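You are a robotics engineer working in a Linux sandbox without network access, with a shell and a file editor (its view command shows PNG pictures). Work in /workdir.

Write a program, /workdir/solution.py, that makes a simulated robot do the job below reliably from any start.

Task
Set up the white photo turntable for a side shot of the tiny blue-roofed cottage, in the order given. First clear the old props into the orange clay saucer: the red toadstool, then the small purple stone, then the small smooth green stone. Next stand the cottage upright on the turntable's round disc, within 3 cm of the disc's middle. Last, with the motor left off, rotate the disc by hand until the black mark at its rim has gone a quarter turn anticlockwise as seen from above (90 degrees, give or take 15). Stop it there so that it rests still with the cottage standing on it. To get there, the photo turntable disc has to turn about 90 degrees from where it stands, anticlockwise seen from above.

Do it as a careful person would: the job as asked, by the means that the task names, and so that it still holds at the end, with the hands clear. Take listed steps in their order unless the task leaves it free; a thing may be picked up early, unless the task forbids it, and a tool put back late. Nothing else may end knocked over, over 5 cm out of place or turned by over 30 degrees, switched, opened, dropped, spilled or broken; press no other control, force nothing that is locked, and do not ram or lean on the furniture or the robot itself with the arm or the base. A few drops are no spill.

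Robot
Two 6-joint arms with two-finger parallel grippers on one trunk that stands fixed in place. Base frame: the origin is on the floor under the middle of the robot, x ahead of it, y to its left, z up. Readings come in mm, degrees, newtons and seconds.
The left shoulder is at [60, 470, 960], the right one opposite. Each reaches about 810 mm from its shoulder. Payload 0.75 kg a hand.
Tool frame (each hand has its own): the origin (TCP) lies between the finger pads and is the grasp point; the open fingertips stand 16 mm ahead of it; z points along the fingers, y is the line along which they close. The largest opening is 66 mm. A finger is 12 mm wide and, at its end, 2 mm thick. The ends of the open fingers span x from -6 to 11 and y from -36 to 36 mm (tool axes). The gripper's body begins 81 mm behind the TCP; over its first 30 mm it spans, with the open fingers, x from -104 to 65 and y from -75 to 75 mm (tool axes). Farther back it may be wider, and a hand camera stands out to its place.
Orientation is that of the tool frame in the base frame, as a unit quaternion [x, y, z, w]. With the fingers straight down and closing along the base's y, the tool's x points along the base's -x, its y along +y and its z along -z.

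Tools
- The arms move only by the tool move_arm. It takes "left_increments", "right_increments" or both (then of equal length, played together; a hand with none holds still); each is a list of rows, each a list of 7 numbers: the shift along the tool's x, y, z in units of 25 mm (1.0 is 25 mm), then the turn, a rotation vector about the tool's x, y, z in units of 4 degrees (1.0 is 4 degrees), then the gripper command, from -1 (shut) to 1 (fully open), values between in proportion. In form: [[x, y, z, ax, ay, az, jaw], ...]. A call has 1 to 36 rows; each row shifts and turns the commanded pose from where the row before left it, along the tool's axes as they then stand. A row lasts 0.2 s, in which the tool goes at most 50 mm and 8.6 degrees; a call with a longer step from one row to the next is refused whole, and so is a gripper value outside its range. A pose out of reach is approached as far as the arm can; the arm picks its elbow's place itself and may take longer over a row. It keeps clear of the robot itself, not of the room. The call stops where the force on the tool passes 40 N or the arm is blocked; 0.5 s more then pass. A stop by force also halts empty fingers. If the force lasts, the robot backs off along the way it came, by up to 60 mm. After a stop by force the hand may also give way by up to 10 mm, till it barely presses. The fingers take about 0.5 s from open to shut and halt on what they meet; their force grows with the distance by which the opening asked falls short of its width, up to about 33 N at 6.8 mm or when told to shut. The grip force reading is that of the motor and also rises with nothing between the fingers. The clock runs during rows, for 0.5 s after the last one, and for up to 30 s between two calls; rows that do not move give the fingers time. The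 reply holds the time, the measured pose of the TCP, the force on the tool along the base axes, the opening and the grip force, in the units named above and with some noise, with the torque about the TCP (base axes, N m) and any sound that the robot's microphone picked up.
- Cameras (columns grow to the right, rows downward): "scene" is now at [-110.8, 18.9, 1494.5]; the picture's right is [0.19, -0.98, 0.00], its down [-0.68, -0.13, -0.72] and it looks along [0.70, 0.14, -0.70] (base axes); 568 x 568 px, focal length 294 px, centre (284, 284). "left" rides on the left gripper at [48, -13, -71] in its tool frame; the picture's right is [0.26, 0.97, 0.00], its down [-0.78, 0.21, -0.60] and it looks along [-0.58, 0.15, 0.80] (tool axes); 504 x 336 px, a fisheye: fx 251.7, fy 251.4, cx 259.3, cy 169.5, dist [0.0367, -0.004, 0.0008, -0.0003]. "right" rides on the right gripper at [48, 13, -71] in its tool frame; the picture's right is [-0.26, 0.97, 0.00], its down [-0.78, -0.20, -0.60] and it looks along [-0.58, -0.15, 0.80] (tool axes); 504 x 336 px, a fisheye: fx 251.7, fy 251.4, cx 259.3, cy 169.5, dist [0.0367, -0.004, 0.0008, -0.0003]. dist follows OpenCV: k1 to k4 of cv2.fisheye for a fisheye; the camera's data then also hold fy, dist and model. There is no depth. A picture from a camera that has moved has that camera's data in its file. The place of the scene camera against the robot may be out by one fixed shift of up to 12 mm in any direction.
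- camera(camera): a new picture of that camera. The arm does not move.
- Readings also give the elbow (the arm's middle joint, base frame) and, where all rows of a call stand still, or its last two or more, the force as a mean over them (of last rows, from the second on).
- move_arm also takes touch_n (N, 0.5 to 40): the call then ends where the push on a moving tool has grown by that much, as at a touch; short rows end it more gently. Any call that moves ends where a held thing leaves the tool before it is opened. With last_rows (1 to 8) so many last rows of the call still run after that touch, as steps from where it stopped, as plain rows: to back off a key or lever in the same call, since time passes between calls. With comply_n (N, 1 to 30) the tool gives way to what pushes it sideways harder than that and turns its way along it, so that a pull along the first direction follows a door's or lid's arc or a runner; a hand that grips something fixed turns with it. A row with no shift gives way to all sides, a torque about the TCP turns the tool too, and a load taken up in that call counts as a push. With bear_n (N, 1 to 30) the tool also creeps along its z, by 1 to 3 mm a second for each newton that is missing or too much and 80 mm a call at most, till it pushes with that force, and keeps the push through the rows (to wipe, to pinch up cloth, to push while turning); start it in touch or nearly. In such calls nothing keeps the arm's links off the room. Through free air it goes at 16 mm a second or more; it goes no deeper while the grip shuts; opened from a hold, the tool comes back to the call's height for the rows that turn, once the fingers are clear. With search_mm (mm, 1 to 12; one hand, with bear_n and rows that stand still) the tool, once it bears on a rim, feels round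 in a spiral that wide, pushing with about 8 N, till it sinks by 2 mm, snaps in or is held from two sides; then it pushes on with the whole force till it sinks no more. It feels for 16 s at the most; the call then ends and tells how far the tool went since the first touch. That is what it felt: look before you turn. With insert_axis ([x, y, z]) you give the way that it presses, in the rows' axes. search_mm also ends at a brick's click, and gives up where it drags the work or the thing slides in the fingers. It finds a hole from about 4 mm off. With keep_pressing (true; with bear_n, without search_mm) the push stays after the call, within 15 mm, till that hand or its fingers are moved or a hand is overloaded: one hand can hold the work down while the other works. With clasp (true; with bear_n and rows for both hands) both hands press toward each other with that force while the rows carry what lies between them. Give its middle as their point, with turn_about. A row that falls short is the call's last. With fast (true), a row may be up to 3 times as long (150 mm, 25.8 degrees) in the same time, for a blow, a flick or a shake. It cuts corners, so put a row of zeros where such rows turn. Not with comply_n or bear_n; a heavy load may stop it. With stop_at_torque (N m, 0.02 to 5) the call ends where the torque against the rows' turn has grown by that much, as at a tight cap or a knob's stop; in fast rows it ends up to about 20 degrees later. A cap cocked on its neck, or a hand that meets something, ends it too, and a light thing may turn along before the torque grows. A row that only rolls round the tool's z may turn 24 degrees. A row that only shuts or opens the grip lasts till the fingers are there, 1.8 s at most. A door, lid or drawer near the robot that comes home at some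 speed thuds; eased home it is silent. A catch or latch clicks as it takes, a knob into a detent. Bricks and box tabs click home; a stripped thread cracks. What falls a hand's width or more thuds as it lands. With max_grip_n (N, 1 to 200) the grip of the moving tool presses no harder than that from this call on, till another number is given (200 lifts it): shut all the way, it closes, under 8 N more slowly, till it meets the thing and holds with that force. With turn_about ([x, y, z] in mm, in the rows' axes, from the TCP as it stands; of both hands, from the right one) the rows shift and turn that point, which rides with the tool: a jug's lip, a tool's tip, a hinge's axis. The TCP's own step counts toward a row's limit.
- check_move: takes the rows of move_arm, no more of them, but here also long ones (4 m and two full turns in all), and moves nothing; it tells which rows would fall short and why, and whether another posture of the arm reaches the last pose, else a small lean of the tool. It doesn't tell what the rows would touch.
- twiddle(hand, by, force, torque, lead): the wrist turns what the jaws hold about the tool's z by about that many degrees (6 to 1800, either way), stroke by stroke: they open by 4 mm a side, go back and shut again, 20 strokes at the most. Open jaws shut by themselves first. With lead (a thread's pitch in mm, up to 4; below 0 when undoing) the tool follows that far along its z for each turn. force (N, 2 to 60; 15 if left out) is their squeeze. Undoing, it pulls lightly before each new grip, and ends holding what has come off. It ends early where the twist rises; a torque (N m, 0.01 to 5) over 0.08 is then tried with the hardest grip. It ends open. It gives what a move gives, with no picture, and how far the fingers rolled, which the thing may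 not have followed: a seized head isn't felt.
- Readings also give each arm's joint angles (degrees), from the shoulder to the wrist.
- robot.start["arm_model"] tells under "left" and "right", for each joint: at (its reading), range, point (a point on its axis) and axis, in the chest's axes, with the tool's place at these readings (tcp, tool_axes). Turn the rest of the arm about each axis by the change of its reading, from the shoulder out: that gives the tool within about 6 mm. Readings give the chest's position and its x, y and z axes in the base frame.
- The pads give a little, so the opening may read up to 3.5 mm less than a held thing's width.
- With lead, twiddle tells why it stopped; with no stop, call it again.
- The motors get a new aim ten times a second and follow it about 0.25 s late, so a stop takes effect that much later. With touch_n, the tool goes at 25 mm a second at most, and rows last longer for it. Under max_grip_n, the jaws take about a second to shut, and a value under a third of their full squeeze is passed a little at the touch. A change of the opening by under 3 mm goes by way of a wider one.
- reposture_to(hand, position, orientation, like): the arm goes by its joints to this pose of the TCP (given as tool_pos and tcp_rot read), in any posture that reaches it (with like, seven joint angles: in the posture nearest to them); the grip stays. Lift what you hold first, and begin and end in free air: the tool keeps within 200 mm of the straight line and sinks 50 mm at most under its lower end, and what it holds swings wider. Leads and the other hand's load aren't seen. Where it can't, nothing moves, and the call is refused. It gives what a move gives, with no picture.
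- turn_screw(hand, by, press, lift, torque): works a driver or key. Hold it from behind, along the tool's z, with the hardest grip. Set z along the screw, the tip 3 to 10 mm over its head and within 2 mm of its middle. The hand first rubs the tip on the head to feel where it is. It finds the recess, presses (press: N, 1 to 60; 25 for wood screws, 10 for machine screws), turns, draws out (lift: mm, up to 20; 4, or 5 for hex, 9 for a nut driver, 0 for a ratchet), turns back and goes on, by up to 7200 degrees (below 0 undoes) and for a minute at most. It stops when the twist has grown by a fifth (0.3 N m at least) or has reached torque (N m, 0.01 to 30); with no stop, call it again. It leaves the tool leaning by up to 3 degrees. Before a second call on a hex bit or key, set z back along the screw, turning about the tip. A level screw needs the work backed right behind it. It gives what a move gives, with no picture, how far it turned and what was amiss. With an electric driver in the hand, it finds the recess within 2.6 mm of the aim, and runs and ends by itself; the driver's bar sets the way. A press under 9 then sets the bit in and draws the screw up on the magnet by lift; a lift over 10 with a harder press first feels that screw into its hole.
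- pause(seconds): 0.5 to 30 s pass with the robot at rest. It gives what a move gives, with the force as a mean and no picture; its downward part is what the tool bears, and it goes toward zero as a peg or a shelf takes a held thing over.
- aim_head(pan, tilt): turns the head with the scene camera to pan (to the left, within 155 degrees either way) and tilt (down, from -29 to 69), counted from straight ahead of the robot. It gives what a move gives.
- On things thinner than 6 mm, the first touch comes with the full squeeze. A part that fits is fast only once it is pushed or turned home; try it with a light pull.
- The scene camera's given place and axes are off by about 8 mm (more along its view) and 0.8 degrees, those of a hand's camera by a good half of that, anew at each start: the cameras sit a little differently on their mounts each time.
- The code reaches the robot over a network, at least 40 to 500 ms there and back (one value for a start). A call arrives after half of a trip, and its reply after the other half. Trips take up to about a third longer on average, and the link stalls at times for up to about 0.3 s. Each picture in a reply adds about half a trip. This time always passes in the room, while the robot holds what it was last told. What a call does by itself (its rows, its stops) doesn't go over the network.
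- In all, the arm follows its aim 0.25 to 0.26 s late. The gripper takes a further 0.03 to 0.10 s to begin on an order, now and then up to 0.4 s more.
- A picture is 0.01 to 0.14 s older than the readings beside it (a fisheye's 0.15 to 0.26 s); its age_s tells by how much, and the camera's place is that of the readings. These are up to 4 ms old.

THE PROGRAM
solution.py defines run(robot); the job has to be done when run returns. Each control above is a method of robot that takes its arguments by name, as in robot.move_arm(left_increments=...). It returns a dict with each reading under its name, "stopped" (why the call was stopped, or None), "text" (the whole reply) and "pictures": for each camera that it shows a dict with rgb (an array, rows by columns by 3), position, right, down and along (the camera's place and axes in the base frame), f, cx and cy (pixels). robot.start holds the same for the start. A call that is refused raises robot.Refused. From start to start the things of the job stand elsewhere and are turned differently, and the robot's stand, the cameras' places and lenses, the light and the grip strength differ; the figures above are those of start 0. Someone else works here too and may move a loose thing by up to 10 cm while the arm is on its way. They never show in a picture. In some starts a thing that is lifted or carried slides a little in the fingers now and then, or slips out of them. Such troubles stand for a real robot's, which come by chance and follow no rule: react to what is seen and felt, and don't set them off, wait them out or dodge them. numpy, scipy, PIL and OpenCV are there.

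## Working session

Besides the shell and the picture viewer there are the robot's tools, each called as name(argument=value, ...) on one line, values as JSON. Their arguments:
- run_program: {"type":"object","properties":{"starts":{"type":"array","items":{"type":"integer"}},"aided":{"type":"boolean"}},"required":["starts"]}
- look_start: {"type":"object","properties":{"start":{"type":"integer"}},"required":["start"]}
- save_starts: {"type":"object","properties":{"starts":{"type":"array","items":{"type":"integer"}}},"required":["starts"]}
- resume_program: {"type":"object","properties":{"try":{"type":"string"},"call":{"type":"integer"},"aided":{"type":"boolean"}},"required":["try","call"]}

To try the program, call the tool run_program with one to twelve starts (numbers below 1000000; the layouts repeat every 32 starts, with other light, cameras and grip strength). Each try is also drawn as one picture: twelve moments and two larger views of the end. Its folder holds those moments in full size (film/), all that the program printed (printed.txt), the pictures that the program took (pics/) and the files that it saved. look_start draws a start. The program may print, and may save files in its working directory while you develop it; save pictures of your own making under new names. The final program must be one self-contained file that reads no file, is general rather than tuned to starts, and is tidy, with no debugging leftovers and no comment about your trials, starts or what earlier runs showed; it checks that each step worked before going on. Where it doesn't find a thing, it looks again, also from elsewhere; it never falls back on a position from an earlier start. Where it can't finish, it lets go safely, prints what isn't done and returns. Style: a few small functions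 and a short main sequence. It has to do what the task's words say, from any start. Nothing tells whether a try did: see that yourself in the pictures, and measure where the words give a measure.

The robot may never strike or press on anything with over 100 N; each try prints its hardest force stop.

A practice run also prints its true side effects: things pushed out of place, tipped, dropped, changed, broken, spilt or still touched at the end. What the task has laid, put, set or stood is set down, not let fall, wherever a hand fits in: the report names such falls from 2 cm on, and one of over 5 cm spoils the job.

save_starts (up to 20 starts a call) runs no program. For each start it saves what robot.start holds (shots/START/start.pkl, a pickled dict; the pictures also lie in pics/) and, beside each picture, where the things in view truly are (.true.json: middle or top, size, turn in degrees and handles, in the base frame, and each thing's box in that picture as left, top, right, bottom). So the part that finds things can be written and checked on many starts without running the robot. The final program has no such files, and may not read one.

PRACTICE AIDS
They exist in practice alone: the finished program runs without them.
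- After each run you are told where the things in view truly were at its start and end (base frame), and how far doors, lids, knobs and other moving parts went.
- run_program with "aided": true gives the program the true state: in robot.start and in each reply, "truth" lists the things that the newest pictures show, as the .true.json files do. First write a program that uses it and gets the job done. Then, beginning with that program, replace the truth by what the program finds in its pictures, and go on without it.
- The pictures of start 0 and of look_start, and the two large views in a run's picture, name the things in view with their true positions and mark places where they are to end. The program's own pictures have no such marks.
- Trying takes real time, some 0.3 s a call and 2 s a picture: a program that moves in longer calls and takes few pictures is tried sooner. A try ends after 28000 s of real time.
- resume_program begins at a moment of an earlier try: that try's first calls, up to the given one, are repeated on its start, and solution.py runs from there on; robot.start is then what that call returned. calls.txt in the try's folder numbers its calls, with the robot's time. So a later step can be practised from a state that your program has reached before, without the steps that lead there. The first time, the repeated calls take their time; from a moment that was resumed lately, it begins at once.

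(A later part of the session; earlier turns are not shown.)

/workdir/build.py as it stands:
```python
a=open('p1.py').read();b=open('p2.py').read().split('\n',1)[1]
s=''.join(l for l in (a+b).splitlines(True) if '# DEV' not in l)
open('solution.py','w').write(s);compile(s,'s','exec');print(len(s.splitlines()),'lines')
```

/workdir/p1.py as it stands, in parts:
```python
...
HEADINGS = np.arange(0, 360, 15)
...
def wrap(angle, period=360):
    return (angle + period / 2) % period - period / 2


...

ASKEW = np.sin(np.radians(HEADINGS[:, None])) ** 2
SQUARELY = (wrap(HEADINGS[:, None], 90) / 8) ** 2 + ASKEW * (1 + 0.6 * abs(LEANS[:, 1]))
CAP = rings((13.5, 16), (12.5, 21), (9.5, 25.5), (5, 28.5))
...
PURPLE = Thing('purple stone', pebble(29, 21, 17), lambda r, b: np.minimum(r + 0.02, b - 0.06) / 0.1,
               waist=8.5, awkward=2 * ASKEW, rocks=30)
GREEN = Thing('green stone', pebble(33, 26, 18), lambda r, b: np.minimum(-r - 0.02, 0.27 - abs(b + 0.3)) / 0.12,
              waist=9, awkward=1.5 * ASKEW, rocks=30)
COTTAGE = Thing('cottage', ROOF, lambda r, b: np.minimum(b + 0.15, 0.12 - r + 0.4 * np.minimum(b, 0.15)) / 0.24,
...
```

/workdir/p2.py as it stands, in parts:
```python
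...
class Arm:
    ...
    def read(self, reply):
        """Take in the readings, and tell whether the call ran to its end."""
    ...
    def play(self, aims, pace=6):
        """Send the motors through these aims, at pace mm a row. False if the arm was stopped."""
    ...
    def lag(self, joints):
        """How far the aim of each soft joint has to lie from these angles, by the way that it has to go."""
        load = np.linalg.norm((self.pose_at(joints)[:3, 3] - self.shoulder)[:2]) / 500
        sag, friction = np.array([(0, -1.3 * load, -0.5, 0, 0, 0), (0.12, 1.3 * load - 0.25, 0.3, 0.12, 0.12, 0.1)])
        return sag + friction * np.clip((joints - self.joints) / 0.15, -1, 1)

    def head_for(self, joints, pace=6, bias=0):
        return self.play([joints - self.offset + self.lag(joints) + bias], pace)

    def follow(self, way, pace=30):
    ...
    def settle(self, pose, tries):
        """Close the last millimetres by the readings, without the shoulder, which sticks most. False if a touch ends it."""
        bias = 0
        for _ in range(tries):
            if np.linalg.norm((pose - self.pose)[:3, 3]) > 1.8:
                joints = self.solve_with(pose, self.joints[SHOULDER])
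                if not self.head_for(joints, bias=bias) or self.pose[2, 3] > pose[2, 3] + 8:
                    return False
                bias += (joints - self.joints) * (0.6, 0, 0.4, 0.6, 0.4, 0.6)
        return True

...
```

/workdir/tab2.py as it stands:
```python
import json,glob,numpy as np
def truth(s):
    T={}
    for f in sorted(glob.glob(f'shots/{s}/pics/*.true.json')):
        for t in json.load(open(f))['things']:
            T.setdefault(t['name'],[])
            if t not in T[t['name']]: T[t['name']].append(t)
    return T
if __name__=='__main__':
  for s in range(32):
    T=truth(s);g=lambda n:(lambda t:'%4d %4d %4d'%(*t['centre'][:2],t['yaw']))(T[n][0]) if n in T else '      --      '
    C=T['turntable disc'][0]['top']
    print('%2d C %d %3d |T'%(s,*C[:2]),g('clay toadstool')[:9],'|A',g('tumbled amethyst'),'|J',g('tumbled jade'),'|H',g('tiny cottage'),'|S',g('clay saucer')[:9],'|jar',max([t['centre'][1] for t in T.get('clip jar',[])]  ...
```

```bash
cd /workdir && awk '$1>97 && $1<110' runs/018_start270/trace.txt | cut -c1-200; echo; awk '$1>212 && $1<226' runs/018_start270/trace.txt | cut -c1-200; echo;  awk '$1>255 && $1<270' runs/018_start270/trace.txt | cut -c1-200; echo;  awk '$1>360 && $1<372' runs/018_start270/trace.txt | cut -c1-200
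```

```text
 98.5 l aim [-48.3  43.5  33.    4.4  75.5   0.6] lag [-0.4 -0.3 -0.6  0.5 -0.1 -0.5] raw [32.6 44.7] p [ 469.4   25.1 1073.2] F [-19  22 -14] w 22.0
 99.9 l aim [-48.3  44.7  51.8   4.7  55.8  -0.1] lag [ 0.1 -0.3  0.4 -0.3 -0.6  0.5] raw [33.8 62.4] p [474.2  15.3 970.2] F [ 3 -3  6] w 22.0
101.8 l aim [-48.2  55.3  39.1   4.5  58.7   0.1] lag [ 0.2 -0.4 -0.8 -0.1  0.1  0.1] raw [44.5 51. ] p [494.8  -9.9 927.6] F [-21  23  -5] w 22.0
102.7 l aim [-48.2  54.1  41.8   4.7  55.9  -0.2] lag [ 0.2 -1.6  1.   0.1 -1.1 -0.2] raw [44.5 52. ] p [495.6 -10.9 924.2] F [ 10 -11   5] w 22.0
103.8 l aim [-48.1  54.   44.5   4.8  52.6  -0.3] lag [ 0.2 -1.6  1.2 -0.  -1.2 -0.1] raw [44.3 54.5] p [497.  -11.1 914.6] F [  7 -10   4] w 22.0
105.3 l aim [-48.1  54.   44.5   4.8  52.6  -0.3] lag [ 0.2 -1.5  0.6 -0.1 -0.6 -0. ] raw [44.3 55. ] p [496.8 -10.4 911.8] F [  8 -11   4] w 33.0
107.3 l aim [-48.3  53.8  37.3   4.6  60.1   0. ] lag [-0.  -2.  -1.3  0.1  0.3 -0.2] raw [44.7 49.8] p [495.7  -9.7 932.6] F [-8  7 -8] w 33.0
108.8 l aim [-48.6  42.8  49.6   5.   56.9  -0.5] lag [-0.3 -2.6 -0.1  0.2 -0.5 -0.4] raw [34.2 60.9] p [476.3  12.9 975.4] F [ 20 -23   3] w 33.0

212.1 r aim [ 58.2  50.7  40.7 -20.   68.8  45.3] lag [-0.3 -0.4 -1.   0.3 -0.3 -0.3] raw [39.8 52.9] p [434.7  -0.8 960.5] F [-14 -20  -4] w 24.1
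212.9 r aim [ 58.2  48.5  40.7 -20.   68.8  45.3] lag [-0.1 -2.7 -0.5 -0.1 -0.2  0.1] raw [39.9 52.4] p [436.    0.9 962.3] F [-4 -5 -8] w 24.1
214.2 r aim [ 58.3  49.5  40.2 -19.9  69.2  45.1] lag [-0.  -1.7 -0.7  0.1  0.1 -0.2] raw [39.9 52.3] p [436.2   1.2 963.3] F [-1 -1 -2] w 24.1
215.2 r aim [ 57.5  54.3  32.9 -15.9  76.5  42.4] lag [-0.1 -0.2 -1.3 -0.1  0.7 -0. ] raw [43.3 45.2] p [432.7   2.1 961.2] F [-16 -24  -7] w 24.1
216.0 r aim [ 57.7  53.4  32.9 -16.1  76.5  42.6] lag [ 0.1 -1.3 -0.3 -0.2  0.2  0.2] raw [43.6 44.2] p [433.8   3.  963.6] F [ 7 11  5] w 24.1
217.8 r aim [ 56.   60.2  29.2 -15.6  74.1  41.4] lag [-0.  -1.3  0.6 -0.3 -0.9  0.1] raw [50.2 39.7] p [454.4   8.  921.9] F [-17 -24  -2] w 24.1
218.7 r aim [ 56.2  59.8  30.  -16.   73.6  41.9] lag [ 0.2 -1.7  1.5 -0.5 -1.   0.5] raw [50.3 39.7] p [455.5   9.  921.9] F [6 9 6] w 24.1
220.1 r aim [ 56.2  59.8  30.  -16.   73.6  41.9] lag [ 0.2 -1.8  0.7 -0.4 -0.3  0.4] raw [50.3 40.7] p [455.3   8.4 916.6] F [5 8 2] w 35.1
221.9 r aim [ 56.   60.   23.2 -15.2  78.9  40.2] lag [-0.  -1.6 -0.8  0.1  0.2 -0.4] raw [50.4 35. ] p [455.6   8.8 945.2] F [-11 -17  -7] w 35.1
223.4 r aim [ 57.5  50.2  33.5 -15.8  78.2  42. ] lag [ 0.1 -3.4  0.9 -0.2 -0.5 -0. ] raw [42.4 43.8] p [431.2  -3.5 976.5] F [19 30  5] w 35.1
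225.1 r aim [ 57.5  50.2  33.5 -15.8  78.2  42. ] lag [ 0.1 -3.1  0.2 -0.1 -0.3 -0.1] raw [42.1 44.5] p [430.5  -4.6 976.3] F [18 28  5] w 56.1

256.9 l aim [-51.3  41.   33.   38.7  85.1 -76.4] lag [-0.3 -0.2 -1.   0.6 -0.2 -0.2] raw [29.9 45.3] p [ 501.1  108.6 1118. ] F [-17  21 -12] w 55.7
258.7 l aim [-51.3  56.9  34.9  41.5  71.3 -87.2] lag [-0.  -0.2  0.4  0.3 -0.8 -0.4] raw [45.9 45.8] p [541.5  56.6 969.3] F [ 4 -5  7] w 55.7
259.8 l aim [-51.3  56.9  34.9  41.5  71.3 -87.2] lag [-0.  -0.3  0.3  0.3 -0.7 -0.4] raw [45.9 45.8] p [541.5  56.4 968.6] F [ 3 -4  7] w 55.7
261.9 l aim [-48.6  69.9  16.4  40.6  76.4 -85.1] lag [ 0.4  0.7 -2.9 -0.1  0.9  0.8] raw [57.8 30.7] p [574.9  57.2 928. ] F [-22  24  -3] w 55.7
262.7 l aim [-48.6  67.4  21.3  41.5  73.1 -87.5] lag [ 0.3 -1.2 -0.1  0.3 -0.6 -0.2] raw [57.3 32.7] p [576.5  57.5 924.4] F [ 4 -5  4] w 55.7
263.7 l aim [-48.6  66.9  24.7  42.2  70.4 -89.4] lag [ 0.3 -1.   0.1  0.3 -0.6  0.2] raw [56.8 35.6] p [577.5  57.3 915.1] F [  9 -12   4] w 55.7
265.7 l aim [-48.6  66.9  24.7  42.2  70.4 -89.4] lag [ 0.2 -0.9 -1.2 -0.2  0.5  0.8] raw [56.6 37. ] p [578.2  58.  910.6] F [ 10 -12   4] w 30.2
267.6 l aim [-48.8  66.   19.7  41.   74.3 -86.4] lag [ 0.  -2.7 -1.   0.  -0.   0.4] raw [57.6 31.9] p [577.   58.8 925.3] F [-5  6 -9] w 30.0

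361.5 l aim [-40.4  53.   33.    2.7  95.7  28.7] lag [-0.  -0.4 -0.3  0.1 -0.4  0.1] raw [42.1 44.6] p [475.8 116.8 959.7] F [-16  13  -3] w 56.0
362.6 l aim [-40.4  53.   33.    2.7  95.7  28.7] lag [-0.1 -0.4 -0.4  0.2 -0.1  0.3] raw [42.2 44.6] p [476.4 116.3 959.6] F [-8  6  2] w 56.0
364.0 l aim [-40.3  61.2  24.6   2.7  95.9  28.7] lag [ 0.1 -0.3 -1.  -0.1 -0.1 -0. ] raw [50.4 36.6] p [493.3 103.3 921.1] F [-25  21  -4] w 56.0
364.9 l aim [-40.3  60.   27.4   2.5  93.6  28.6] lag [-0.1 -1.3  0.3 -0.  -0.3 -0.2] raw [50.1 38.1] p [495.8 102.1 915.5] F [ 10 -10   6] w 56.0
366.2 l aim [-40.4  59.8  30.1   2.7  91.   28.5] lag [-0.3 -1.3  1.   0.1 -1.  -0.2] raw [49.9 40.3] p [496.4 102.8 906.9] F [10 -8  5] w 56.0
368.0 l aim [-40.4  59.8  30.1   2.7  91.   28.5] lag [-0.2 -1.1 -0.4 -0.   0.1 -0.1] raw [49.8 41.6] p [495.3 103.  901.1] F [ 3 -3  1] w 36.5
369.9 l aim [-40.2  59.5  24.3   2.8  96.2  28.6] lag [ 0.  -2.1 -1.   0.1  0.1 -0. ] raw [50.5 36.2] p [494.3 103.5 921.6] F [-9  6 -8] w 36.5
371.3 l aim [-40.3  50.4  33.6   2.8  95.5  28.6] lag [-0.  -3.1  0.3 -0.2 -0.3 -0. ] raw [42.2 44.5] p [478.7 118.  959. ] F [ 27 -22   5] w 36.5
```

```bash
cd /workdir && python - <<'E'
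s=open('p2.py').read()
s=s.replace("""    def head_for(self, joints, pace=6, bias=0):
        return self.play([joints - self.offset + self.lag(joints) + bias], pace)
""","""    def head_for(self, joints, pace=6, bias=0, still_rows=0):
        return self.play([joints - self.offset + self.lag(joints) + bias] * (1 + still_rows), pace)
""")
s=s.replace("if not self.head_for(joints, bias=bias) or","if not self.head_for(joints, bias=bias, still_rows=4) or")
open('p2.py','w').write(s)
s=open('p1.py').read()
s=s.replace("waist=8.5, awkward=2 * ASKEW, rocks=30)","waist=8.5, awkward=3 * ASKEW, rocks=30)")
s=s.replace("waist=9, awkward=1.5 * ASKEW, rocks=30)","waist=9, awkward=2 * ASKEW + (CORNERWISE / 20) ** 3, rocks=30)")
s=s.replace("""ASKEW = np.sin(np.radians(HEADINGS[:, None])) ** 2
SQUARELY = (wrap(HEADINGS[:, None], 90) / 8) ** 2 +""","""ASKEW, CORNERWISE = np.sin(np.radians(HEADINGS[:, None])) ** 2, abs(wrap(HEADINGS[:, None], 90))
SQUARELY = (CORNERWISE / 8) ** 2 +""")
open('p1.py','w').write(s)
E
(python t6.py 0 > o0.txt &  python t6.py 1 > o1.txt; wait); sort -n o0.txt o1.txt
```

```text
 0| 1.2l 135 20/20 e65/47 | 0.8l   0 10/10 e67/48 | 0.9r   0 10/10 e79/65 | 4.8l   0 35/30 e25/81   t3
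 1| 0.7l 150 10/10 e59/53 | 1.0l   0  0/ 0 e64/55 | 3.9r  90 30/20 e45/61 | 3.2l  90 35/30 e41/86   t3
 2| 3.0l 120 40/40 e75/38 | 2.4l   0 30/30 e57/41 | 2.0r   0 35/20 e73/90 | 6.6r   0 20/20 e63/52  1.4l   0 20/20 e42/58   t10
 3| 3.7r  60 50/50 e41/107 | 6.1l   0 25/33 e87/35 | 0.4r   0  0/ 0 e106/87 | 5.5r  90 40/50 e60/36   t3
 4| 2.2l   0 35/35 e70/45 | 1.5l   0 20/25 e80/46 | 5.7r 105 35/25 e59/34 | 4.5l   0 10+18 e34/61   t2
 5| 0.7l 135 10/10 e79/46 | 0.9l   0  0/ 0 e79/46 | 0.6r   0 -10/ 0 e71/61 | 5.8r   0  0/ 0 e64/77  1.3l   0 25/25 e47/88   t14
 6| 1.1l 165 20/20 e58/48 | 0.7l   0 10/10 e82/49 | 2.2r   0 20/25 e60/48 | 3.0l  90 30/25 e38/76   t2
 7| 0.5l 135 10/10 e68/76 | 0.4l   0  0/ 0 e80/77 | 2.0r 165 10/10 e46/48 | 2.5l   0 25/25 e34/98   t3
 8| 1.1l 165 20/20 e50/60 | 2.2l 165 30/20 e42/71 | 4.2l   0 40/20 e30/54 | 3.4l  90 35/30 e38/80   t2
 9| 1.2l 150 20/20 e55/48 | 1.4l  15 10/10 e44/50 | 1.6r   0 10/20 e94/83 | 4.6l  90 40/35 e31/83   t3
10| 2.8l   0 40/40 e99/41 | 2.4l   0 20/25 e94/35 | 0.5r   0 10/10 e72/104 | 1.3l   0 20/20 e52/83   t3
11| 1.0l 165 20/20 e64/49 | 1.8l 165 10/10 e47/51 | 2.3r   0 10/10 e41/35 | 5.3l   0 50/45 e30/92   t3
12| 1.7l 135 30/30 e90/45 | 1.2l   0 20/20 e88/46 | 2.9r   0 35/20 e36/78 |14.9l  90 30+29 e34/96   t19
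13| 4.5r  60 55/55 e38/109 | 5.2r 150 50/25 e36/77 | 1.0r 165  0/ 0 e77/87 | 3.7r   0 45/50 e82/42   t2
14| 1.6l 150 25/25 e92/39 | 1.5l   0 20/20 e69/50 | 3.5r   0 45/20 e86/43 | 9.9l 165 35-33 e28/89   t17
15| 0.5l 165 10/10 e80/54 | 0.6l   0 10/10 e60/67 | 2.8l   0 30/20 e38/53 | 5.6l   0 40+38 e31/80   t3
16| 5.0l 120 55/55 e89/36 | 4.3l   0 20/25 e63/39 | 0.6r   0 10/10 e61/72 | 8.0r   0 20/20 e52/89  2.9l   0 40/35 e38/77   t15
17| 0.5l 165 10/10 e76/58 | 0.8l   0  0/ 0 e78/60 | 3.2r   0 10/25 e51/39 | 4.3l  90 45/40 e36/103   t3
18| 4.1l 135 20/20 e76/35 | 4.0l   0 20/25 e74/43 | 1.7r   0 25/20 e92/60 | 5.8r   0 10/10 e44/69  0.7l   0 10/10 e49/72   t14
19| 1.7l 165 30/30 e53/54 | 1.1l   0 20/20 e66/61 | 4.8r 165 -10/20 e48/34 | 6.4l   0 55/50 e26/72   t2
20| 2.9l   0 40/40 e74/39 | 2.1l   0 25/30 e80/44 | 3.8r  90 25/20 e41/66 |10.3r   0 50/50 e39/48  1.9l   0 30/30 e49/62   t9
21| 3.5l   0 45/45 e97/36 | 2.9l   0 25/30 e79/35 | 1.0r   0 10/20 e110/97 | 4.4l   0 35+33 e39/86   t2
22| 1.8l 135 30/30 e94/43 | 1.4l   0 20/20 e86/44 | 3.5r 105 -10/ 0 e56/74 | 4.1l  90 45/40 e42/97   t3
23| 1.9l   0 30/30 e84/41 | 4.0l 165 20/25 e50/49 | 2.7r  15 10/20 e56/35 |12.6r   0 50/45 e29/53  3.1l   0 45/40 e41/70   t8
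24| 2.4l 165 35/35 e71/45 | 3.7l   0 10/18 e54/48 | 1.1r   0  0/10 e52/49 | 7.8l   0 50-47 e28/71   t2
25| 2.7l 165 35/35 e94/35 | 2.3l   0 20/25 e60/38 | 0.6r   0 10/10 e68/97 | 1.2l   0  0/ 0 e43/61   t3
26| 0.9l 135 20/20 e93/53 | 0.9l   0 10/10 e56/55 | 1.1r   0 10/20 e68/84 | 5.5l  90 35/30 e31/91   t3
27| 5.9l 120 55/55 e79/32 | 6.1l   0 35/42 e69/31 | 3.9r  15 40/20 e35/69 | 2.1l   0 20/20 e34/65   t2
28| 1.8l 150 30/30 e47/62 | 1.2l   0 10/10 e44/57 | 6.1r 165 30/20 e39/55 | 3.9l  90 40/35 e37/79   t3
29| 3.6l   0 45/45 e94/39 | 3.6l   0 10/18 e72/44 | 0.9r   0 20/10 e58/73 | 8.4r   0 25/25 e48/91  2.9l   0 40/35 e38/77   t15
30| 3.4l   0 40/40 e99/33 | 3.0l   0 25/30 e83/38 | 0.7r   0 10/10 e60/106 | 3.2l  90 35/30 e41/91   t2
31| 4.6l 150 50/50 e39/39 | 6.2l 150 35/33 e41/37 | 1.1r   0 10/10 e70/62 |15.5r   0 50-56 e67/25  2.8l  90 30/30 e50/47   t9
```

```bash
cd /workdir && python build.py && grep -n "DEV\|truth\|open(" solution.py
```

```text
979 lines
```

run_program(starts=[321,322,323,325,326,327], aided=false)

```text
start 321: the program ran to its end; ended at 440 s after 291 calls; force stops 0; side effects: none; picture: runs/019_start321/film.png
truly, at the start (base frame, mm): clay toadstool middle [511.0, 256.0, 1002.0], turned 110.0 degrees; clay saucer middle [370.0, 34.0, 889.0], turned -11.0 degrees; tumbled amethyst middle [436.0, 224.0, 997.0], turned 53.0 degrees; tumbled jade middle [464.0, 35.0, 889.0], turned 128.0 degrees; tiny cottage middle [511.0, -27.0, 898.0], turned -139.0 degrees; turntable disc top [490.0, 270.0, 988.0], turned -90.0 degrees; photo turntable disc middle [490.0, 270.0, 982.0], turned to 0.0 degrees (shut 0.0, open 360.0); clip jar clip middle [374.0, -400.0, 1047.0], turned to 0.0 degrees (shut 0.0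, open 150.0); clip jar lid middle [429.0, -400.0, 1052.0], turned to -0.0 degrees (shut 0.0, open 220.0); photo turntable switch middle [327.0, 370.0, 932.0], turned to 0.0 degrees (shut 0.0, open 90.0); small spray bottle trigger middle [539.0, -460.0, 1060.0], turned to -0.0 degrees (shut 0.0, open 20.0); clip jar middle [430.0, -400.0, 962.0], turned -90.0 degrees; clip jar clip middle [374.0, -240.0, 1047.0], turned to 0.0 degrees (shut 0.0, open 150.0); clip jar lid middle [429.0, -240.0, 1052.0], turned to -0.0 degrees (shut 0.0, open 220.0); small spray bottle middle [570.0, -460.0, 992.0], turned 0.0 degrees; clip jar middle [430.0, -240.0, 962.0], turned -90.0 degrees
truly, at the end (base frame, mm): clay toadstool middle [376.0, 27.0, 898.0], turned 94.0 degrees; clay saucer middle [361.0, 40.0, 889.0], turned -13.0 degrees; tumbled amethyst middle [354.0, 59.0, 893.0], turned 108.0 degrees; tumbled jade middle [346.0, 31.0, 893.0], turned -139.0 degrees; tiny cottage middle [490.0, 269.0, 1006.0], turned -119.0 degrees; turntable disc top [490.0, 270.0, 988.0], turned 0.0 degrees; photo turntable disc middle [490.0, 270.0, 982.0], turned to 90.3 degrees (shut 0.0, open 360.0); clip jar clip middle [374.0, -400.0, 1047.0], turned to 0.0 degrees (shut 0.0, open 150.0); twine reel crank middle [440.0, 730.0, 1045.0], turned to -0.0 degrees (shut 0.0, open 360.0); clip jar lid middle [429.0, -400.0, 1052.0], turned to -0.0 degrees (shut 0.0, open 220.0); small spray bottle trigger middle [539.0, -460.0, 1060.0], turned to -0.0 degrees (shut 0.0, open 20.0); clip jar middle [430.0, -400.0, 962.0], turned -90.0 degrees; photo turntable switch middle [327.0, 370.0, 932.0], turned to 0.0 degrees (shut 0.0, open 90.0); clip jar clip middle [374.0, -240.0, 1047.0],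 turned to 0.0 degrees (shut 0.0, open 150.0); clip jar lid middle [429.0, -240.0, 1052.0], turned to -0.0 degrees (shut 0.0, open 220.0); small spray bottle middle [570.0, -460.0, 992.0], turned 0.0 degrees
truly, parts that move: photo turntable disc turns from 0 (shut) to 360 (open) degrees: 0 at the start, -1.4 to 90.6 on the way, 90.3 at the end; clip jar clip turns from 0 (shut) to 150 (open) degrees: 0 at the start, 0 to 0 on the way, 0 at the end; clip jar lid turns from 0 (shut) to 220 (open) degrees: -0 at the start, -0 to -0 on the way, -0 at the end; photo turntable switch turns from 0 (shut) to 90 (open) degrees: 0 at the start, 0 to 0 on the way, 0 at the end; small spray bottle trigger turns from 0 (shut) to 20 (open) degrees: -0 at the start, -0 to -0 on the way, -0 at the end; clip jar clip turns from 0 (shut) to 150 (open) degrees: 0 at the start, 0 to 0 on the way, 0 at the end; clip jar lid turns from 0 (shut) to 220 (open) degrees: -0 at the start, -0 to -0 on the way, -0 at the end; twine reel crank turns from 0 (shut) to 360 (open) degrees: -0 at the start, -0 to -0 on the way, -0 at the end
Trying again: the cottage is not where it was

start 322: the program ran to its end; ended at 479 s after 309 calls; force stops 0; side effects: none; picture: runs/019_start322/film.png
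truly, at the start (base frame, mm): clay toadstool middle [545.0, 248.0, 1002.0], turned 47.0 degrees; clay saucer middle [397.0, -112.0, 889.0], turned -168.0 degrees; tumbled amethyst middle [569.0, 177.0, 997.0], turned -30.0 degrees; tumbled jade middle [524.0, -245.0, 889.0], turned -38.0 degrees; tiny cottage middle [510.0, -126.0, 898.0], turned -133.0 degrees; turntable disc top [540.0, 220.0, 988.0], turned -90.0 degrees; photo turntable disc middle [540.0, 220.0, 982.0], turned to -0.0 degrees (shut 0.0, open 360.0); twine reel crank middle [490.0, 680.0, 1045.0], turned to -0.0 degrees (shut 0.0, open 360.0); clip jar clip middle [424.0, -357.0, 1047.0], turned to 0.0 degrees (shut 0.0, open 150.0); clip jar lid middle [480.0, -357.0, 1052.0], turned to -0.0 degrees (shut 0.0, open 220.0); fern leaf middle [420.0, 800.0, 881.0], turned -180.0 degrees; clip jar middle [480.0, -357.0, 962.0], turned -90.0 degrees; photo turntable switch middle [377.0, 320.0, 932.0], turned to 0.0 degrees (shut 0.0, open 90.0); flower press crank middle [511.0, 1000.0, 1108.0], turned to 0.0 degrees (shut 0.0, open 720.0); fern leaf middle [560.0, 800.0, 881.0], turned -180.0 degrees
truly, at the end (base frame, mm): clay toadstool middle [401.0, -120.0, 898.0], turned 52.0 degrees; clay saucer middle [390.0, -109.0, 889.0], turned -168.0 degrees; tumbled amethyst middle [384.0, -90.0, 893.0], turned -64.0 degrees; tumbled jade middle [374.0, -114.0, 893.0], turned 42.0 degrees; tiny cottage middle [538.0, 219.0, 1006.0], turned 57.0 degrees; turntable disc top [540.0, 220.0, 988.0], turned -1.0 degrees; photo turntable disc middle [540.0, 220.0, 982.0], turned to 88.9 degrees (shut 0.0, open 360.0); clip jar clip middle [424.0, -517.0, 1047.0], turned to 0.0 degrees (shut 0.0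, open 150.0); clip jar lid middle [480.0, -517.0, 1052.0], turned to -0.0 degrees (shut 0.0, open 220.0); twine reel crank middle [490.0, 680.0, 1045.0], turned to -0.0 degrees (shut 0.0, open 360.0); clip jar clip middle [424.0, -357.0, 1047.0], turned to 0.0 degrees (shut 0.0, open 150.0); small spray bottle trigger middle [589.0, -577.0, 1060.0], turned to -0.0 degrees (shut 0.0, open 20.0); clip jar lid middle [480.0, -357.0, 1052.0], turned to -0.0 degrees (shut 0.0, open 220.0); clip jar middle [480.0, -517.0, 962.0], turned -90.0 degrees; photo turntable switch middle [377.0, 320.0, 932.0], turned to 0.0 degrees (shut 0.0, open 90.0); clip jar middle [480.0, -357.0, 962.0], turned -90.0 degrees
truly, parts that move: photo turntable disc turns from 0 (shut) to 360 (open) degrees: -0 at the start, -0 to 89.5 on the way, 88.9 at the end; twine reel crank turns from 0 (shut) to 360 (open) degrees: -0 at the start, -0 to -0 on the way, -0 at the end; clip jar clip turns from 0 (shut) to 150 (open) degrees: 0 at the start, 0 to 0 on the way, 0 at the end; clip jar lid turns from 0 (shut) to 220 (open) degrees: -0 at the start, -0 to -0 on the way, -0 at the end; photo turntable switch turns from 0 (shut) to 90 (open) degrees: 0 at the start, 0 to 0 on the way, 0 at the end; flower press crank turns from 0 (shut) to 720 (open) degrees: 0 at the start, 0 to 0 on the way, 0 at the end; clip jar lid turns from 0 (shut) to 220 (open) degrees: -0 at the start, -0 to -0 on the way, -0 at the end; small spray bottle trigger turns from 0 (shut) to 20 (open) degrees: -0 at the start, -0 to -0 on the way, -0 at the end

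start 323: the program ran to its end; ended at 96 s after 62 calls; force stops 0; side effects: none; picture: runs/019_start323/film.png
truly, at the start (base frame, mm): clay toadstool middle [466.0, 89.0, 1002.0], turned 65.0 degrees; clay saucer middle [357.0, -157.0, 889.0], turned 160.0 degrees; tumbled amethyst middle [392.0, 175.0, 997.0], turned -10.0 degrees; tumbled jade middle [316.0, -254.0, 889.0], turned 104.0 degrees; tiny cottage middle [456.0, -143.0, 898.0], turned 33.0 degrees; turntable disc top [440.0, 120.0, 988.0], turned -90.0 degrees; photo turntable disc middle [440.0, 120.0, 982.0], turned to 0.0 degrees (shut 0.0, open 360.0); twine reel crank middle [390.0, 580.0, 1045.0], turned to -0.0 degrees (shut 0.0, open 360.0); clip jar clip middle [324.0, -399.0, 1047.0], turned to 0.0 degrees (shut 0.0, open 150.0); clip jar lid middle [379.0, -399.0, 1052.0], turned to -0.0 degrees (shut 0.0, open 220.0); fern leaf middle [320.0, 700.0, 881.0], turned -180.0 degrees; flower press crank middle [411.0, 900.0, 1108.0], turned to 0.0 degrees (shut 0.0, open 720.0); clip jar middle [380.0, -399.0, 962.0], turned -90.0 degrees; fern leaf middle [460.0, 700.0, 881.0], turned 180.0 degrees; flower press platen middle [460.0, 900.0, 973.0], slid to 0.0 (shut 0.0, open 36.0); moss cushion middle [510.0, -350.0, 893.0]
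truly, at the end (base frame, mm): clay toadstool middle [466.0, 89.0, 1002.0], turned 65.0 degrees; clay saucer middle [357.0, -157.0, 889.0], turned 160.0 degrees; tumbled amethyst middle [392.0, 175.0, 997.0], turned -10.0 degrees; tumbled jade middle [316.0, -254.0, 889.0], turned 104.0 degrees; tiny cottage middle [456.0, -143.0, 898.0], turned 33.0 degrees; turntable disc top [440.0, 120.0, 988.0], turned -90.0 degrees; photo turntable disc middle [440.0, 120.0, 982.0], turned to 0.0 degrees (shut 0.0, open 360.0); clip jar clip middle [324.0, -559.0, 1047.0], turned to 0.0 degrees (shut 0.0, open 150.0); clip jar lid middle [379.0, -559.0, 1052.0], turned to -0.0 degrees (shut 0.0, open 220.0); twine reel crank middle [390.0, 580.0, 1045.0], turned to -0.0 degrees (shut 0.0, open 360.0); small spray bottle trigger middle [489.0, -619.0, 1060.0], turned to -0.0 degrees (shut 0.0, open 20.0); clip jar clip middle [324.0, -399.0, 1047.0], turned to 0.0 degrees (shut 0.0, open 150.0); clip jar lid middle [379.0, -399.0, 1052.0], turned to -0.0 degrees (shut 0.0, open 220.0); clip jar middle [380.0, -559.0, 962.0], turned -90.0 degrees; small spray bottle middle [520.0, -619.0, 992.0], turned 0.0 degrees; clip jar middle [380.0, -399.0, 962.0], turned -90.0 degrees
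truly, parts that move: photo turntable disc turns from 0 (shut) to 360 (open) degrees: 0 at the start, 0 to 0 on the way, 0 at the end; twine reel crank turns from 0 (shut) to 360 (open) degrees: -0 at the start, -0 to -0 on the way, -0 at the end; clip jar clip turns from 0 (shut) to 150 (open) degrees: 0 at the start, 0 to 0 on the way, 0 at the end; clip jar lid turns from 0 (shut) to 220 (open) degrees: -0 at the start, -0 to -0 on the way, -0 at the end; flower press crank turns from 0 (shut) to 720 (open) degrees: 0 at the start, 0 to 0 on the way, 0 at the end; flower press platen slides from 0 (shut) to 36 (open) mm: 0 at the start, 0 to 0 on the way, 0 at the end; clip jar clip turns from 0 (shut) to 150 (open) degrees: 0 at the start, 0 to 0 on the way, 0 at the end; clip jar lid turns from 0 (shut) to 220 (open) degrees: -0 at the start, -0 to -0 on the way, -0 at the end
Not done: the black mark is nowhere to be seen

start 325: the program ran to its end; ended at 86 s after 62 calls; force stops 0; side effects: none; picture: runs/019_start325/film.png
truly, at the start (base frame, mm): clay toadstool middle [386.0, 193.0, 1002.0], turned -21.0 degrees; clay saucer middle [322.0, -21.0, 889.0], turned 19.0 degrees; tumbled amethyst middle [383.0, 241.0, 997.0], turned 80.0 degrees; tumbled jade middle [443.0, -261.0, 889.0], turned -155.0 degrees; tiny cottage middle [449.0, -170.0, 898.0], turned -119.0 degrees; turntable disc top [440.0, 220.0, 988.0], turned -90.0 degrees; photo turntable disc middle [440.0, 220.0, 982.0], turned to 0.0 degrees (shut 0.0, open 360.0); photo turntable switch middle [277.0, 320.0, 932.0], turned to 0.0 degrees (shut 0.0, open 90.0); clip jar clip middle [324.0, -347.0, 1047.0], turned to 0.0 degrees (shut 0.0, open 150.0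); clip jar lid middle [380.0, -347.0, 1052.0], turned to -0.0 degrees (shut 0.0, open 220.0); clip jar middle [380.0, -347.0, 962.0], turned -90.0 degrees; moss cushion middle [510.0, -249.0, 893.0]; clip jar clip middle [324.0, -507.0, 1047.0], turned to 0.0 degrees (shut 0.0, open 150.0); clip jar lid middle [380.0, -507.0, 1052.0], turned to -0.0 degrees (shut 0.0, open 220.0); moss cushion middle [509.0, -350.0, 893.0]; tampers drawer middle [389.0, 158.0, 736.0], slid to 0.0 (shut 0.0, open 270.0)
truly, at the end (base frame, mm): clay toadstool middle [386.0, 193.0, 1002.0], turned -21.0 degrees; clay saucer middle [322.0, -21.0, 889.0], turned 19.0 degrees; tumbled amethyst middle [383.0, 241.0, 997.0], turned 80.0 degrees; tumbled jade middle [443.0, -261.0, 889.0], turned -155.0 degrees; tiny cottage middle [449.0, -170.0, 898.0], turned -119.0 degrees; turntable disc top [440.0, 220.0, 988.0], turned -90.0 degrees; photo turntable disc middle [440.0, 220.0, 982.0], turned to 0.0 degrees (shut 0.0, open 360.0); clip jar clip middle [324.0, -507.0, 1047.0], turned to 0.0 degrees (shut 0.0, open 150.0); clip jar lid middle [380.0, -507.0, 1052.0], turned to -0.0 degrees (shut 0.0, open 220.0); twine reel crank middle [390.0, 680.0, 1045.0], turned to -0.0 degrees (shut 0.0, open 360.0); small spray bottle trigger middle [489.0, -567.0, 1060.0], turned to -0.0 degrees (shut 0.0, open 20.0); clip jar lid middle [380.0, -347.0, 1052.0], turned to -0.0 degrees (shut 0.0, open 220.0); clip jar middle [380.0, -507.0, 962.0], turned -90.0 degrees; small spray bottle middle [520.0, -567.0, 992.0], turned 0.0 degrees; clip jar middle [380.0, -347.0, 962.0], turned -90.0 degrees; photo turntable switch middle [277.0, 320.0, 932.0], turned to 0.0 degrees (shut 0.0, open 90.0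)
truly, parts that move: photo turntable disc turns from 0 (shut) to 360 (open) degrees: 0 at the start, 0 to 0 on the way, 0 at the end; photo turntable switch turns from 0 (shut) to 90 (open) degrees: 0 at the start, 0 to 0 on the way, 0 at the end; clip jar clip turns from 0 (shut) to 150 (open) degrees: 0 at the start, 0 to 0 on the way, 0 at the end; clip jar lid turns from 0 (shut) to 220 (open) degrees: -0 at the start, -0 to -0 on the way, -0 at the end; clip jar clip turns from 0 (shut) to 150 (open) degrees: 0 at the start, 0 to 0 on the way, 0 at the end; clip jar lid turns from 0 (shut) to 220 (open) degrees: -0 at the start, -0 to -0 on the way, -0 at the end; tampers drawer slides from 0 (shut) to 270 (open) mm: 0 at the start, 0 to 0 on the way, 0 at the end; twine reel crank turns from 0 (shut) to 360 (open) degrees: -0 at the start, -0 to -0 on the way, -0 at the end
Not done: the black mark is nowhere to be seen

start 326: the program ran to its end; ended at 406 s after 256 calls; force stops 0; side effects: none; picture: runs/019_start326/film.png
truly, at the start (base frame, mm): clay toadstool middle [577.0, 316.0, 1002.0], turned -73.0 degrees; clay saucer middle [453.0, 38.0, 889.0], turned -164.0 degrees; tumbled amethyst middle [465.0, 372.0, 997.0], turned 7.0 degrees; tumbled jade middle [475.0, -80.0, 889.0], turned 19.0 degrees; tiny cottage middle [551.0, 30.0, 898.0], turned -142.0 degrees; turntable disc top [540.0, 320.0, 988.0], turned -90.0 degrees; photo turntable disc middle [540.0, 320.0, 982.0], turned to 0.0 degrees (shut 0.0, open 360.0); clip jar clip middle [424.0, -413.0, 1047.0], turned to 0.0 degrees (shut 0.0, open 150.0); clip jar lid middle [479.0, -413.0, 1052.0], turned to -0.0 degrees (shut 0.0, open 220.0); clip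 jar clip middle [424.0, -253.0, 1047.0], turned to 0.0 degrees (shut 0.0, open 150.0); clip jar middle [480.0, -413.0, 962.0], turned -90.0 degrees; photo turntable switch middle [377.0, 420.0, 932.0], turned to 0.0 degrees (shut 0.0, open 90.0); clip jar lid middle [479.0, -253.0, 1052.0], turned to -0.0 degrees (shut 0.0, open 220.0); small spray bottle trigger middle [589.0, -473.0, 1060.0], turned to -0.0 degrees (shut 0.0, open 20.0); clip jar middle [480.0, -253.0, 962.0], turned -90.0 degrees; small spray bottle middle [620.0, -473.0, 992.0], turned 0.0 degrees
truly, at the end (base frame, mm): clay toadstool middle [455.0, 24.0, 898.0], turned -105.0 degrees; clay saucer middle [447.0, 39.0, 889.0], turned -169.0 degrees; tumbled amethyst middle [444.0, 59.0, 893.0], turned -87.0 degrees; tumbled jade middle [422.0, 37.0, 899.0], turned 20.0 degrees; tiny cottage middle [537.0, 319.0, 1006.0], turned -8.0 degrees; turntable disc top [540.0, 320.0, 988.0], turned 4.0 degrees; photo turntable disc middle [540.0, 320.0, 982.0], turned to 93.6 degrees (shut 0.0, open 360.0); clip jar clip middle [424.0, -413.0, 1047.0], turned to 0.0 degrees (shut 0.0, open 150.0); clip jar lid middle [479.0, -413.0, 1052.0], turned to -0.0 degrees (shut 0.0, open 220.0); twine reel crank middle [490.0, 780.0, 1045.0], turned to -0.0 degrees (shut 0.0, open 360.0); small spray bottle trigger middle [589.0, -473.0, 1060.0], turned to -0.0 degrees (shut 0.0, open 20.0); photo turntable switch middle [377.0, 420.0, 932.0], turned to 0.0 degrees (shut 0.0, open 90.0); clip jar middle [480.0, -413.0, 962.0], turned -90.0 degrees; clip jar clip middle [424.0, -253.0, 1047.0], turned to 0.0 degrees (shut 0.0, open 150.0); clip jar lid middle [479.0, -253.0, 1052.0], turned to -0.0 degrees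 (shut 0.0, open 220.0)
truly, parts that move: photo turntable disc turns from 0 (shut) to 360 (open) degrees: 0 at the start, 0 to 93.8 on the way, 93.6 at the end; clip jar clip turns from 0 (shut) to 150 (open) degrees: 0 at the start, 0 to 0 on the way, 0 at the end; clip jar lid turns from 0 (shut) to 220 (open) degrees: -0 at the start, -0 to -0 on the way, -0 at the end; clip jar clip turns from 0 (shut) to 150 (open) degrees: 0 at the start, 0 to 0 on the way, 0 at the end; photo turntable switch turns from 0 (shut) to 90 (open) degrees: 0 at the start, 0 to 0 on the way, 0 at the end; clip jar lid turns from 0 (shut) to 220 (open) degrees: -0 at the start, -0 to -0 on the way, -0 at the end; small spray bottle trigger turns from 0 (shut) to 20 (open) degrees: -0 at the start, -0 to -0 on the way, -0 at the end; twine reel crank turns from 0 (shut) to 360 (open) degrees: -0 at the start, -0 to -0 on the way, -0 at the end

start 327: the program ran to its end; ended at 412 s after 228 calls; force stops 0; side effects: none; picture: runs/019_start327/film.png
truly, at the start (base frame, mm): clay toadstool middle [498.0, 312.0, 1002.0], turned 59.0 degrees; clay saucer middle [298.0, 65.0, 889.0], turned -105.0 degrees; tumbled amethyst middle [437.0, 361.0, 997.0], turned 121.0 degrees; tumbled jade middle [449.0, -68.0, 889.0], turned -65.0 degrees; tiny cottage middle [529.0, 58.0, 898.0], turned 96.0 degrees; turntable disc top [440.0, 320.0, 988.0], turned -90.0 degrees; photo turntable disc middle [440.0, 320.0, 982.0], turned to -0.0 degrees (shut 0.0, open 360.0); clip jar clip middle [324.0, -409.0, 1047.0], turned to 0.0 degrees (shut 0.0, open 150.0); clip jar lid middle [379.0, -409.0, 1052.0], turned to -0.0 degrees (shut 0.0, open 220.0); small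 spray bottle trigger middle [489.0, -469.0, 1060.0], turned to -0.0 degrees (shut 0.0, open 20.0); clip jar middle [380.0, -409.0, 962.0], turned -90.0 degrees; clip jar clip middle [324.0, -249.0, 1047.0], turned to 0.0 degrees (shut 0.0, open 150.0); clip jar lid middle [379.0, -249.0, 1052.0], turned to -0.0 degrees (shut 0.0, open 220.0); photo turntable switch middle [277.0, 420.0, 932.0], turned to 0.0 degrees (shut 0.0, open 90.0); small spray bottle middle [520.0, -469.0, 992.0], turned 0.0 degrees; clip jar middle [380.0, -249.0, 962.0], turned -90.0 degrees
truly, at the end (base frame, mm): clay toadstool middle [309.0, 56.0, 898.0], turned 61.0 degrees; clay saucer middle [292.0, 63.0, 889.0], turned -104.0 degrees; tumbled amethyst middle [281.0, 81.0, 893.0], turned 112.0 degrees; tumbled jade middle [278.0, 52.0, 894.0], turned -115.0 degrees; tiny cottage middle [439.0, 319.0, 1006.0], turned -103.0 degrees; turntable disc top [440.0, 320.0, 988.0], turned 2.0 degrees; photo turntable disc middle [440.0, 320.0, 982.0], turned to 92.0 degrees (shut 0.0, open 360.0); clip jar clip middle [324.0, -409.0, 1047.0], turned to 0.0 degrees (shut 0.0, open 150.0); clip jar lid middle [379.0, -409.0, 1052.0], turned to -0.0 degrees (shut 0.0, open 220.0); small spray bottle trigger middle [489.0, -469.0, 1060.0], turned to -0.0 degrees (shut 0.0, open 20.0); twine reel crank middle [390.0, 780.0, 1045.0], turned to -0.0 degrees (shut 0.0, open 360.0); photo turntable switch middle [277.0, 420.0, 932.0], turned to 0.0 degrees (shut 0.0, open 90.0); clip jar middle [380.0, -409.0, 962.0], turned -90.0 degrees; small spray bottle middle [520.0, -469.0, 992.0], turned 0.0 degrees; clip jar lid middle [379.0, -249.0, 1052.0], turned to -0.0 degrees (shut 0.0, open 220.0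)
truly, parts that move: photo turntable disc turns from 0 (shut) to 360 (open) degrees: -0 at the start, -0 to 92.8 on the way, 92 at the end; clip jar clip turns from 0 (shut) to 150 (open) degrees: 0 at the start, 0 to 0 on the way, 0 at the end; clip jar lid turns from 0 (shut) to 220 (open) degrees: -0 at the start, -0 to -0 on the way, -0 at the end; small spray bottle trigger turns from 0 (shut) to 20 (open) degrees: -0 at the start, -0 to -0 on the way, -0 at the end; clip jar clip turns from 0 (shut) to 150 (open) degrees: 0 at the start, 0 to 0 on the way, 0 at the end; clip jar lid turns from 0 (shut) to 220 (open) degrees: -0 at the start, -0 to -0 on the way, -0 at the end; photo turntable switch turns from 0 (shut) to 90 (open) degrees: 0 at the start, 0 to 0 on the way, 0 at the end; twine reel crank turns from 0 (shut) to 360 (open) degrees: -0 at the start, -0 to -0 on the way, -0 at the end
```

```bash
cd /workdir; ls runs/019_start323/pics runs/019_start325/pics | tr '\n' ' '; python - <<'E'
import cv2,glob,numpy as np
rows=[]
for s in 323,325:
    f=sorted(glob.glob(f'runs/019_start{s}/pics/*_left.png'))[-6:]
    im=[cv2.imread(x) for x in f]
    rows+= [np.hstack(im[:3]),np.hstack(im[3:])]
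cv2.imwrite('v/a.png',np.vstack(rows))
E
```

```text
runs/019_start323/pics: 000_left.json 000_left.png 000_right.json 000_right.png 000_scene.json 000_scene.png 004_scene.json 004_scene.png 009_left.json 009_left.png 012_left.json 012_left.png 016_left.json 016_left.png 019_left.json 019_left.png 023_left.json 023_left.png 027_left.json 027_left.png 033_right.json 033_right.png 036_right.json 036_right.png 040_right.json 040_right.png 043_right.json 043_right.png 047_right.json 047_right.png 049_scene.json 049_scene.png 054_left.json 054_left.png 058_left.json 058_left.png 061_left.json 061_left.png 065_left.json 065_left.png 068_left.json 068_left.png 072_left.json 072_left.png  runs/019_start325/pics: 000_left.json 000_left.png 000_right.json 000_right.png 000_scene.json 000_scene.png 005_scene.json 005_scene.png 009_left.json 009_left.png 013_left.json 013_left.png 016_left.json 016_left.png 020_left.json 020_left.png 023_left.json 023_left.png 027_left.json 027_left.png 033_right.json 033_right.png 037_right.json 037_right.png 040_right.json 040_right.png 044_right.json 044_right.png 047_right.json 047_right.png 050_scene.json 050_scene.png 055_left.json 055_left.png 059_left.json 059_left.png 062_left.json 062_left.png 065_left.json 065_left.png 069_left.json 069_left.png 072_left.json 072_left.png 
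```

View /workdir/v/a.png

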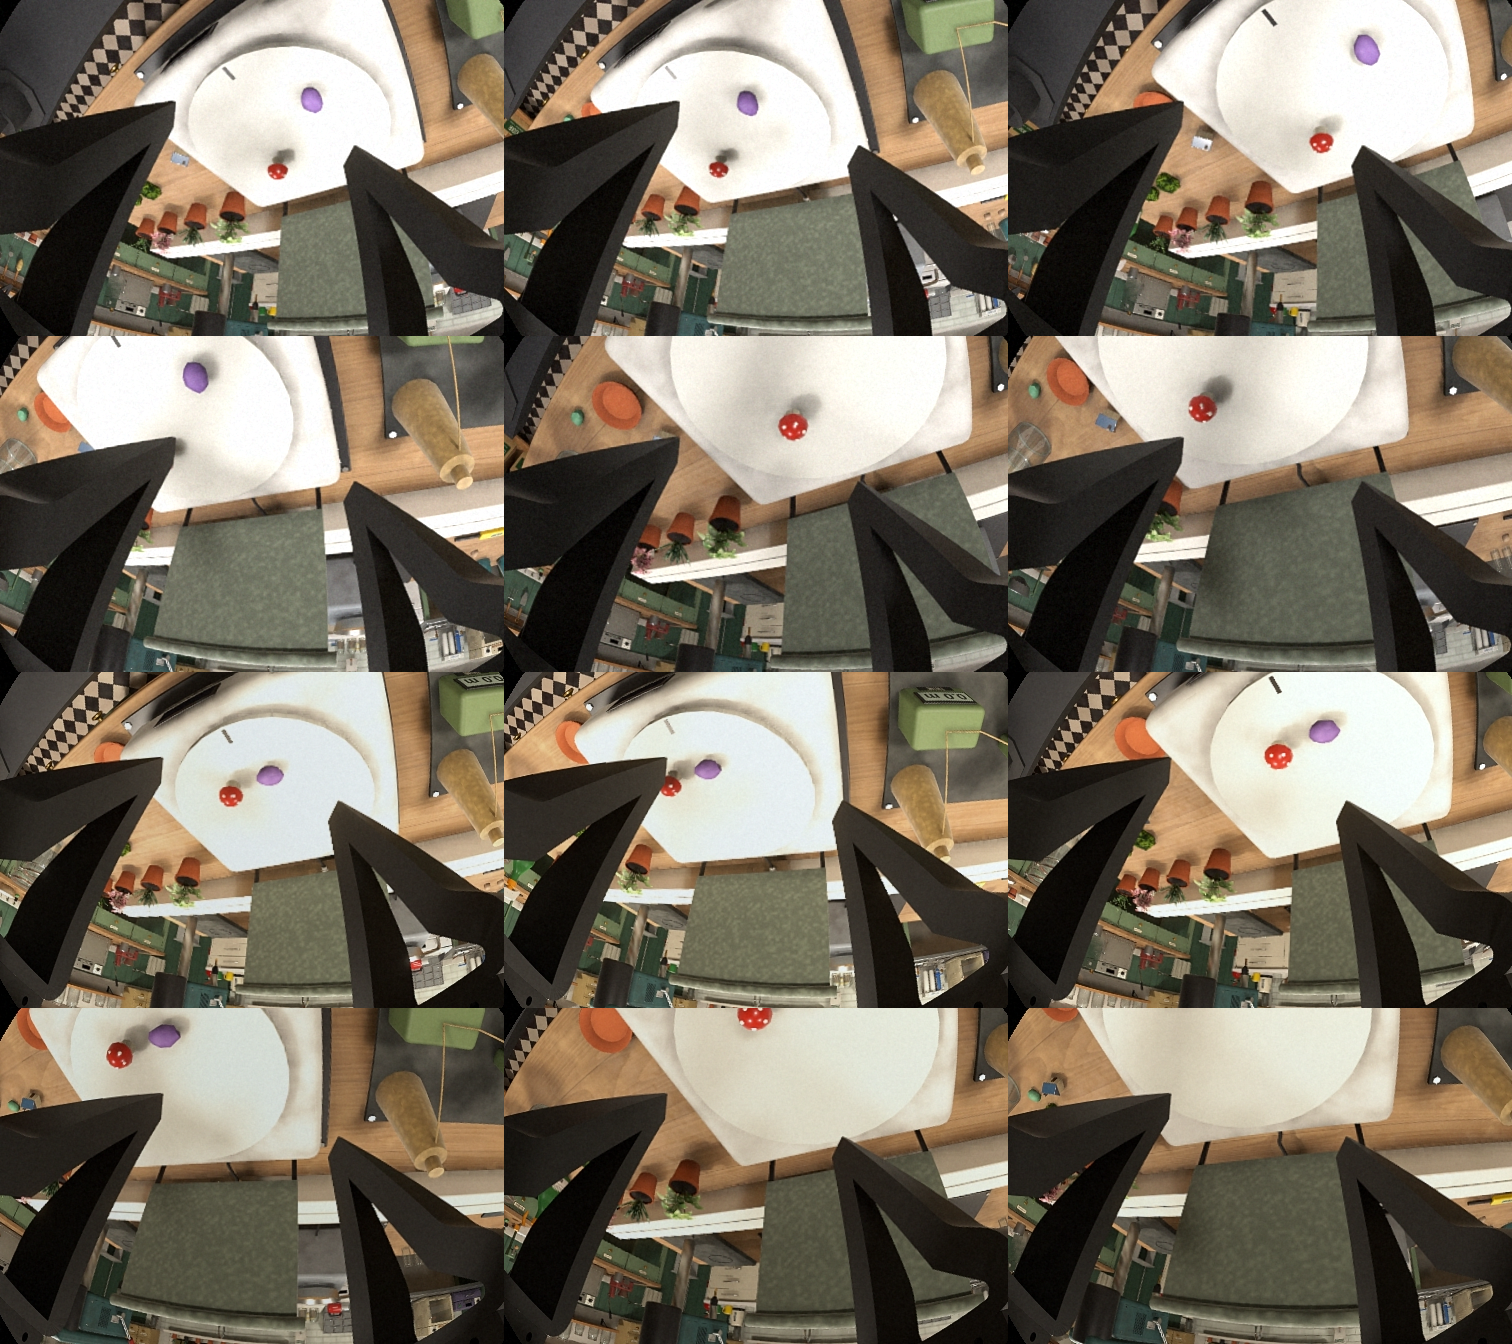

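```bash
cd /workdir && cat runs/019_start323/pics/054_left.json; echo; head -c 1500 runs/019_start323/calls.txt; ls runs/019_start323; ls shots | head -3
```

```text
{"position": [246.4, 242.1, 1204.3], "right": [0.5902, 0.8064, -0.0371], "down": [0.5003, -0.3293, 0.8008], "along": [0.6335, -0.4912, -0.5978], "f": 251.7, "cx": 259.3, "cy": 169.5, "fy": 251.4, "dist": [0.0367, -0.004, 0.0008, -0.0003], "model": "fisheye", "age_s": 0.242}
1 1.3 s reposture_to
2 3.7 s reposture_to
3 5.0 s aim_head
4 5.2 s camera
5 7.0 s move_arm
6 9.5 s reposture_to
7 10.7 s pause
8 10.9 s camera
9 13.1 s reposture_to
10 14.2 s pause
11 14.4 s camera
12 16.2 s reposture_to
13 17.4 s pause
14 17.6 s camera
15 19.4 s reposture_to
16 20.6 s pause
17 20.7 s camera
18 22.5 s reposture_to
19 23.7 s pause
20 23.9 s camera
21 26.5 s reposture_to
22 27.7 s pause
23 27.9 s camera
24 31.1 s reposture_to
25 32.4 s move_arm
26 34.6 s reposture_to
27 35.8 s pause
28 36.0 s camera
29 37.8 s reposture_to
30 39.0 s pause
31 39.2 s camera
32 42.0 s reposture_to
33 43.2 s pause
34 43.3 s camera
35 45.2 s reposture_to
36 46.4 s pause
37 46.7 s camera
38 48.5 s reposture_to
39 49.7 s pause
40 49.9 s camera
41 51.8 s reposture_to
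42 52.0 s camera
43 75.3 s move_arm
44 77.7 s reposture_to
45 78.9 s pause
46 79.1 s camera
47 80.5 s reposture_to
48 81.7 s pause
49 81.9 s camera
50 83.3 s reposture_to
51 84.5 s pause
52 84.7 s camera
53 86.1 s reposture_to
54 87.3 s pause
55 87.5 s camera
56 89.1 s reposture_to
57 90.3 s pause
58 90.5 s camera
59 91.8 s reposture_to
60 93.0 s pause
61 93.2 s camera
62 95.4 s reposture_to
calls.txt
film
film.png
pics
printed.txt
solution.py
0
1
10
```

save_starts(starts=[323,325])

```text
shots/323: start.pkl, pics/000_scene.true.json, pics/000_right.true.json, pics/000_left.true.json
shots/325: start.pkl, pics/000_scene.true.json, pics/000_right.true.json, pics/000_left.true.json
```

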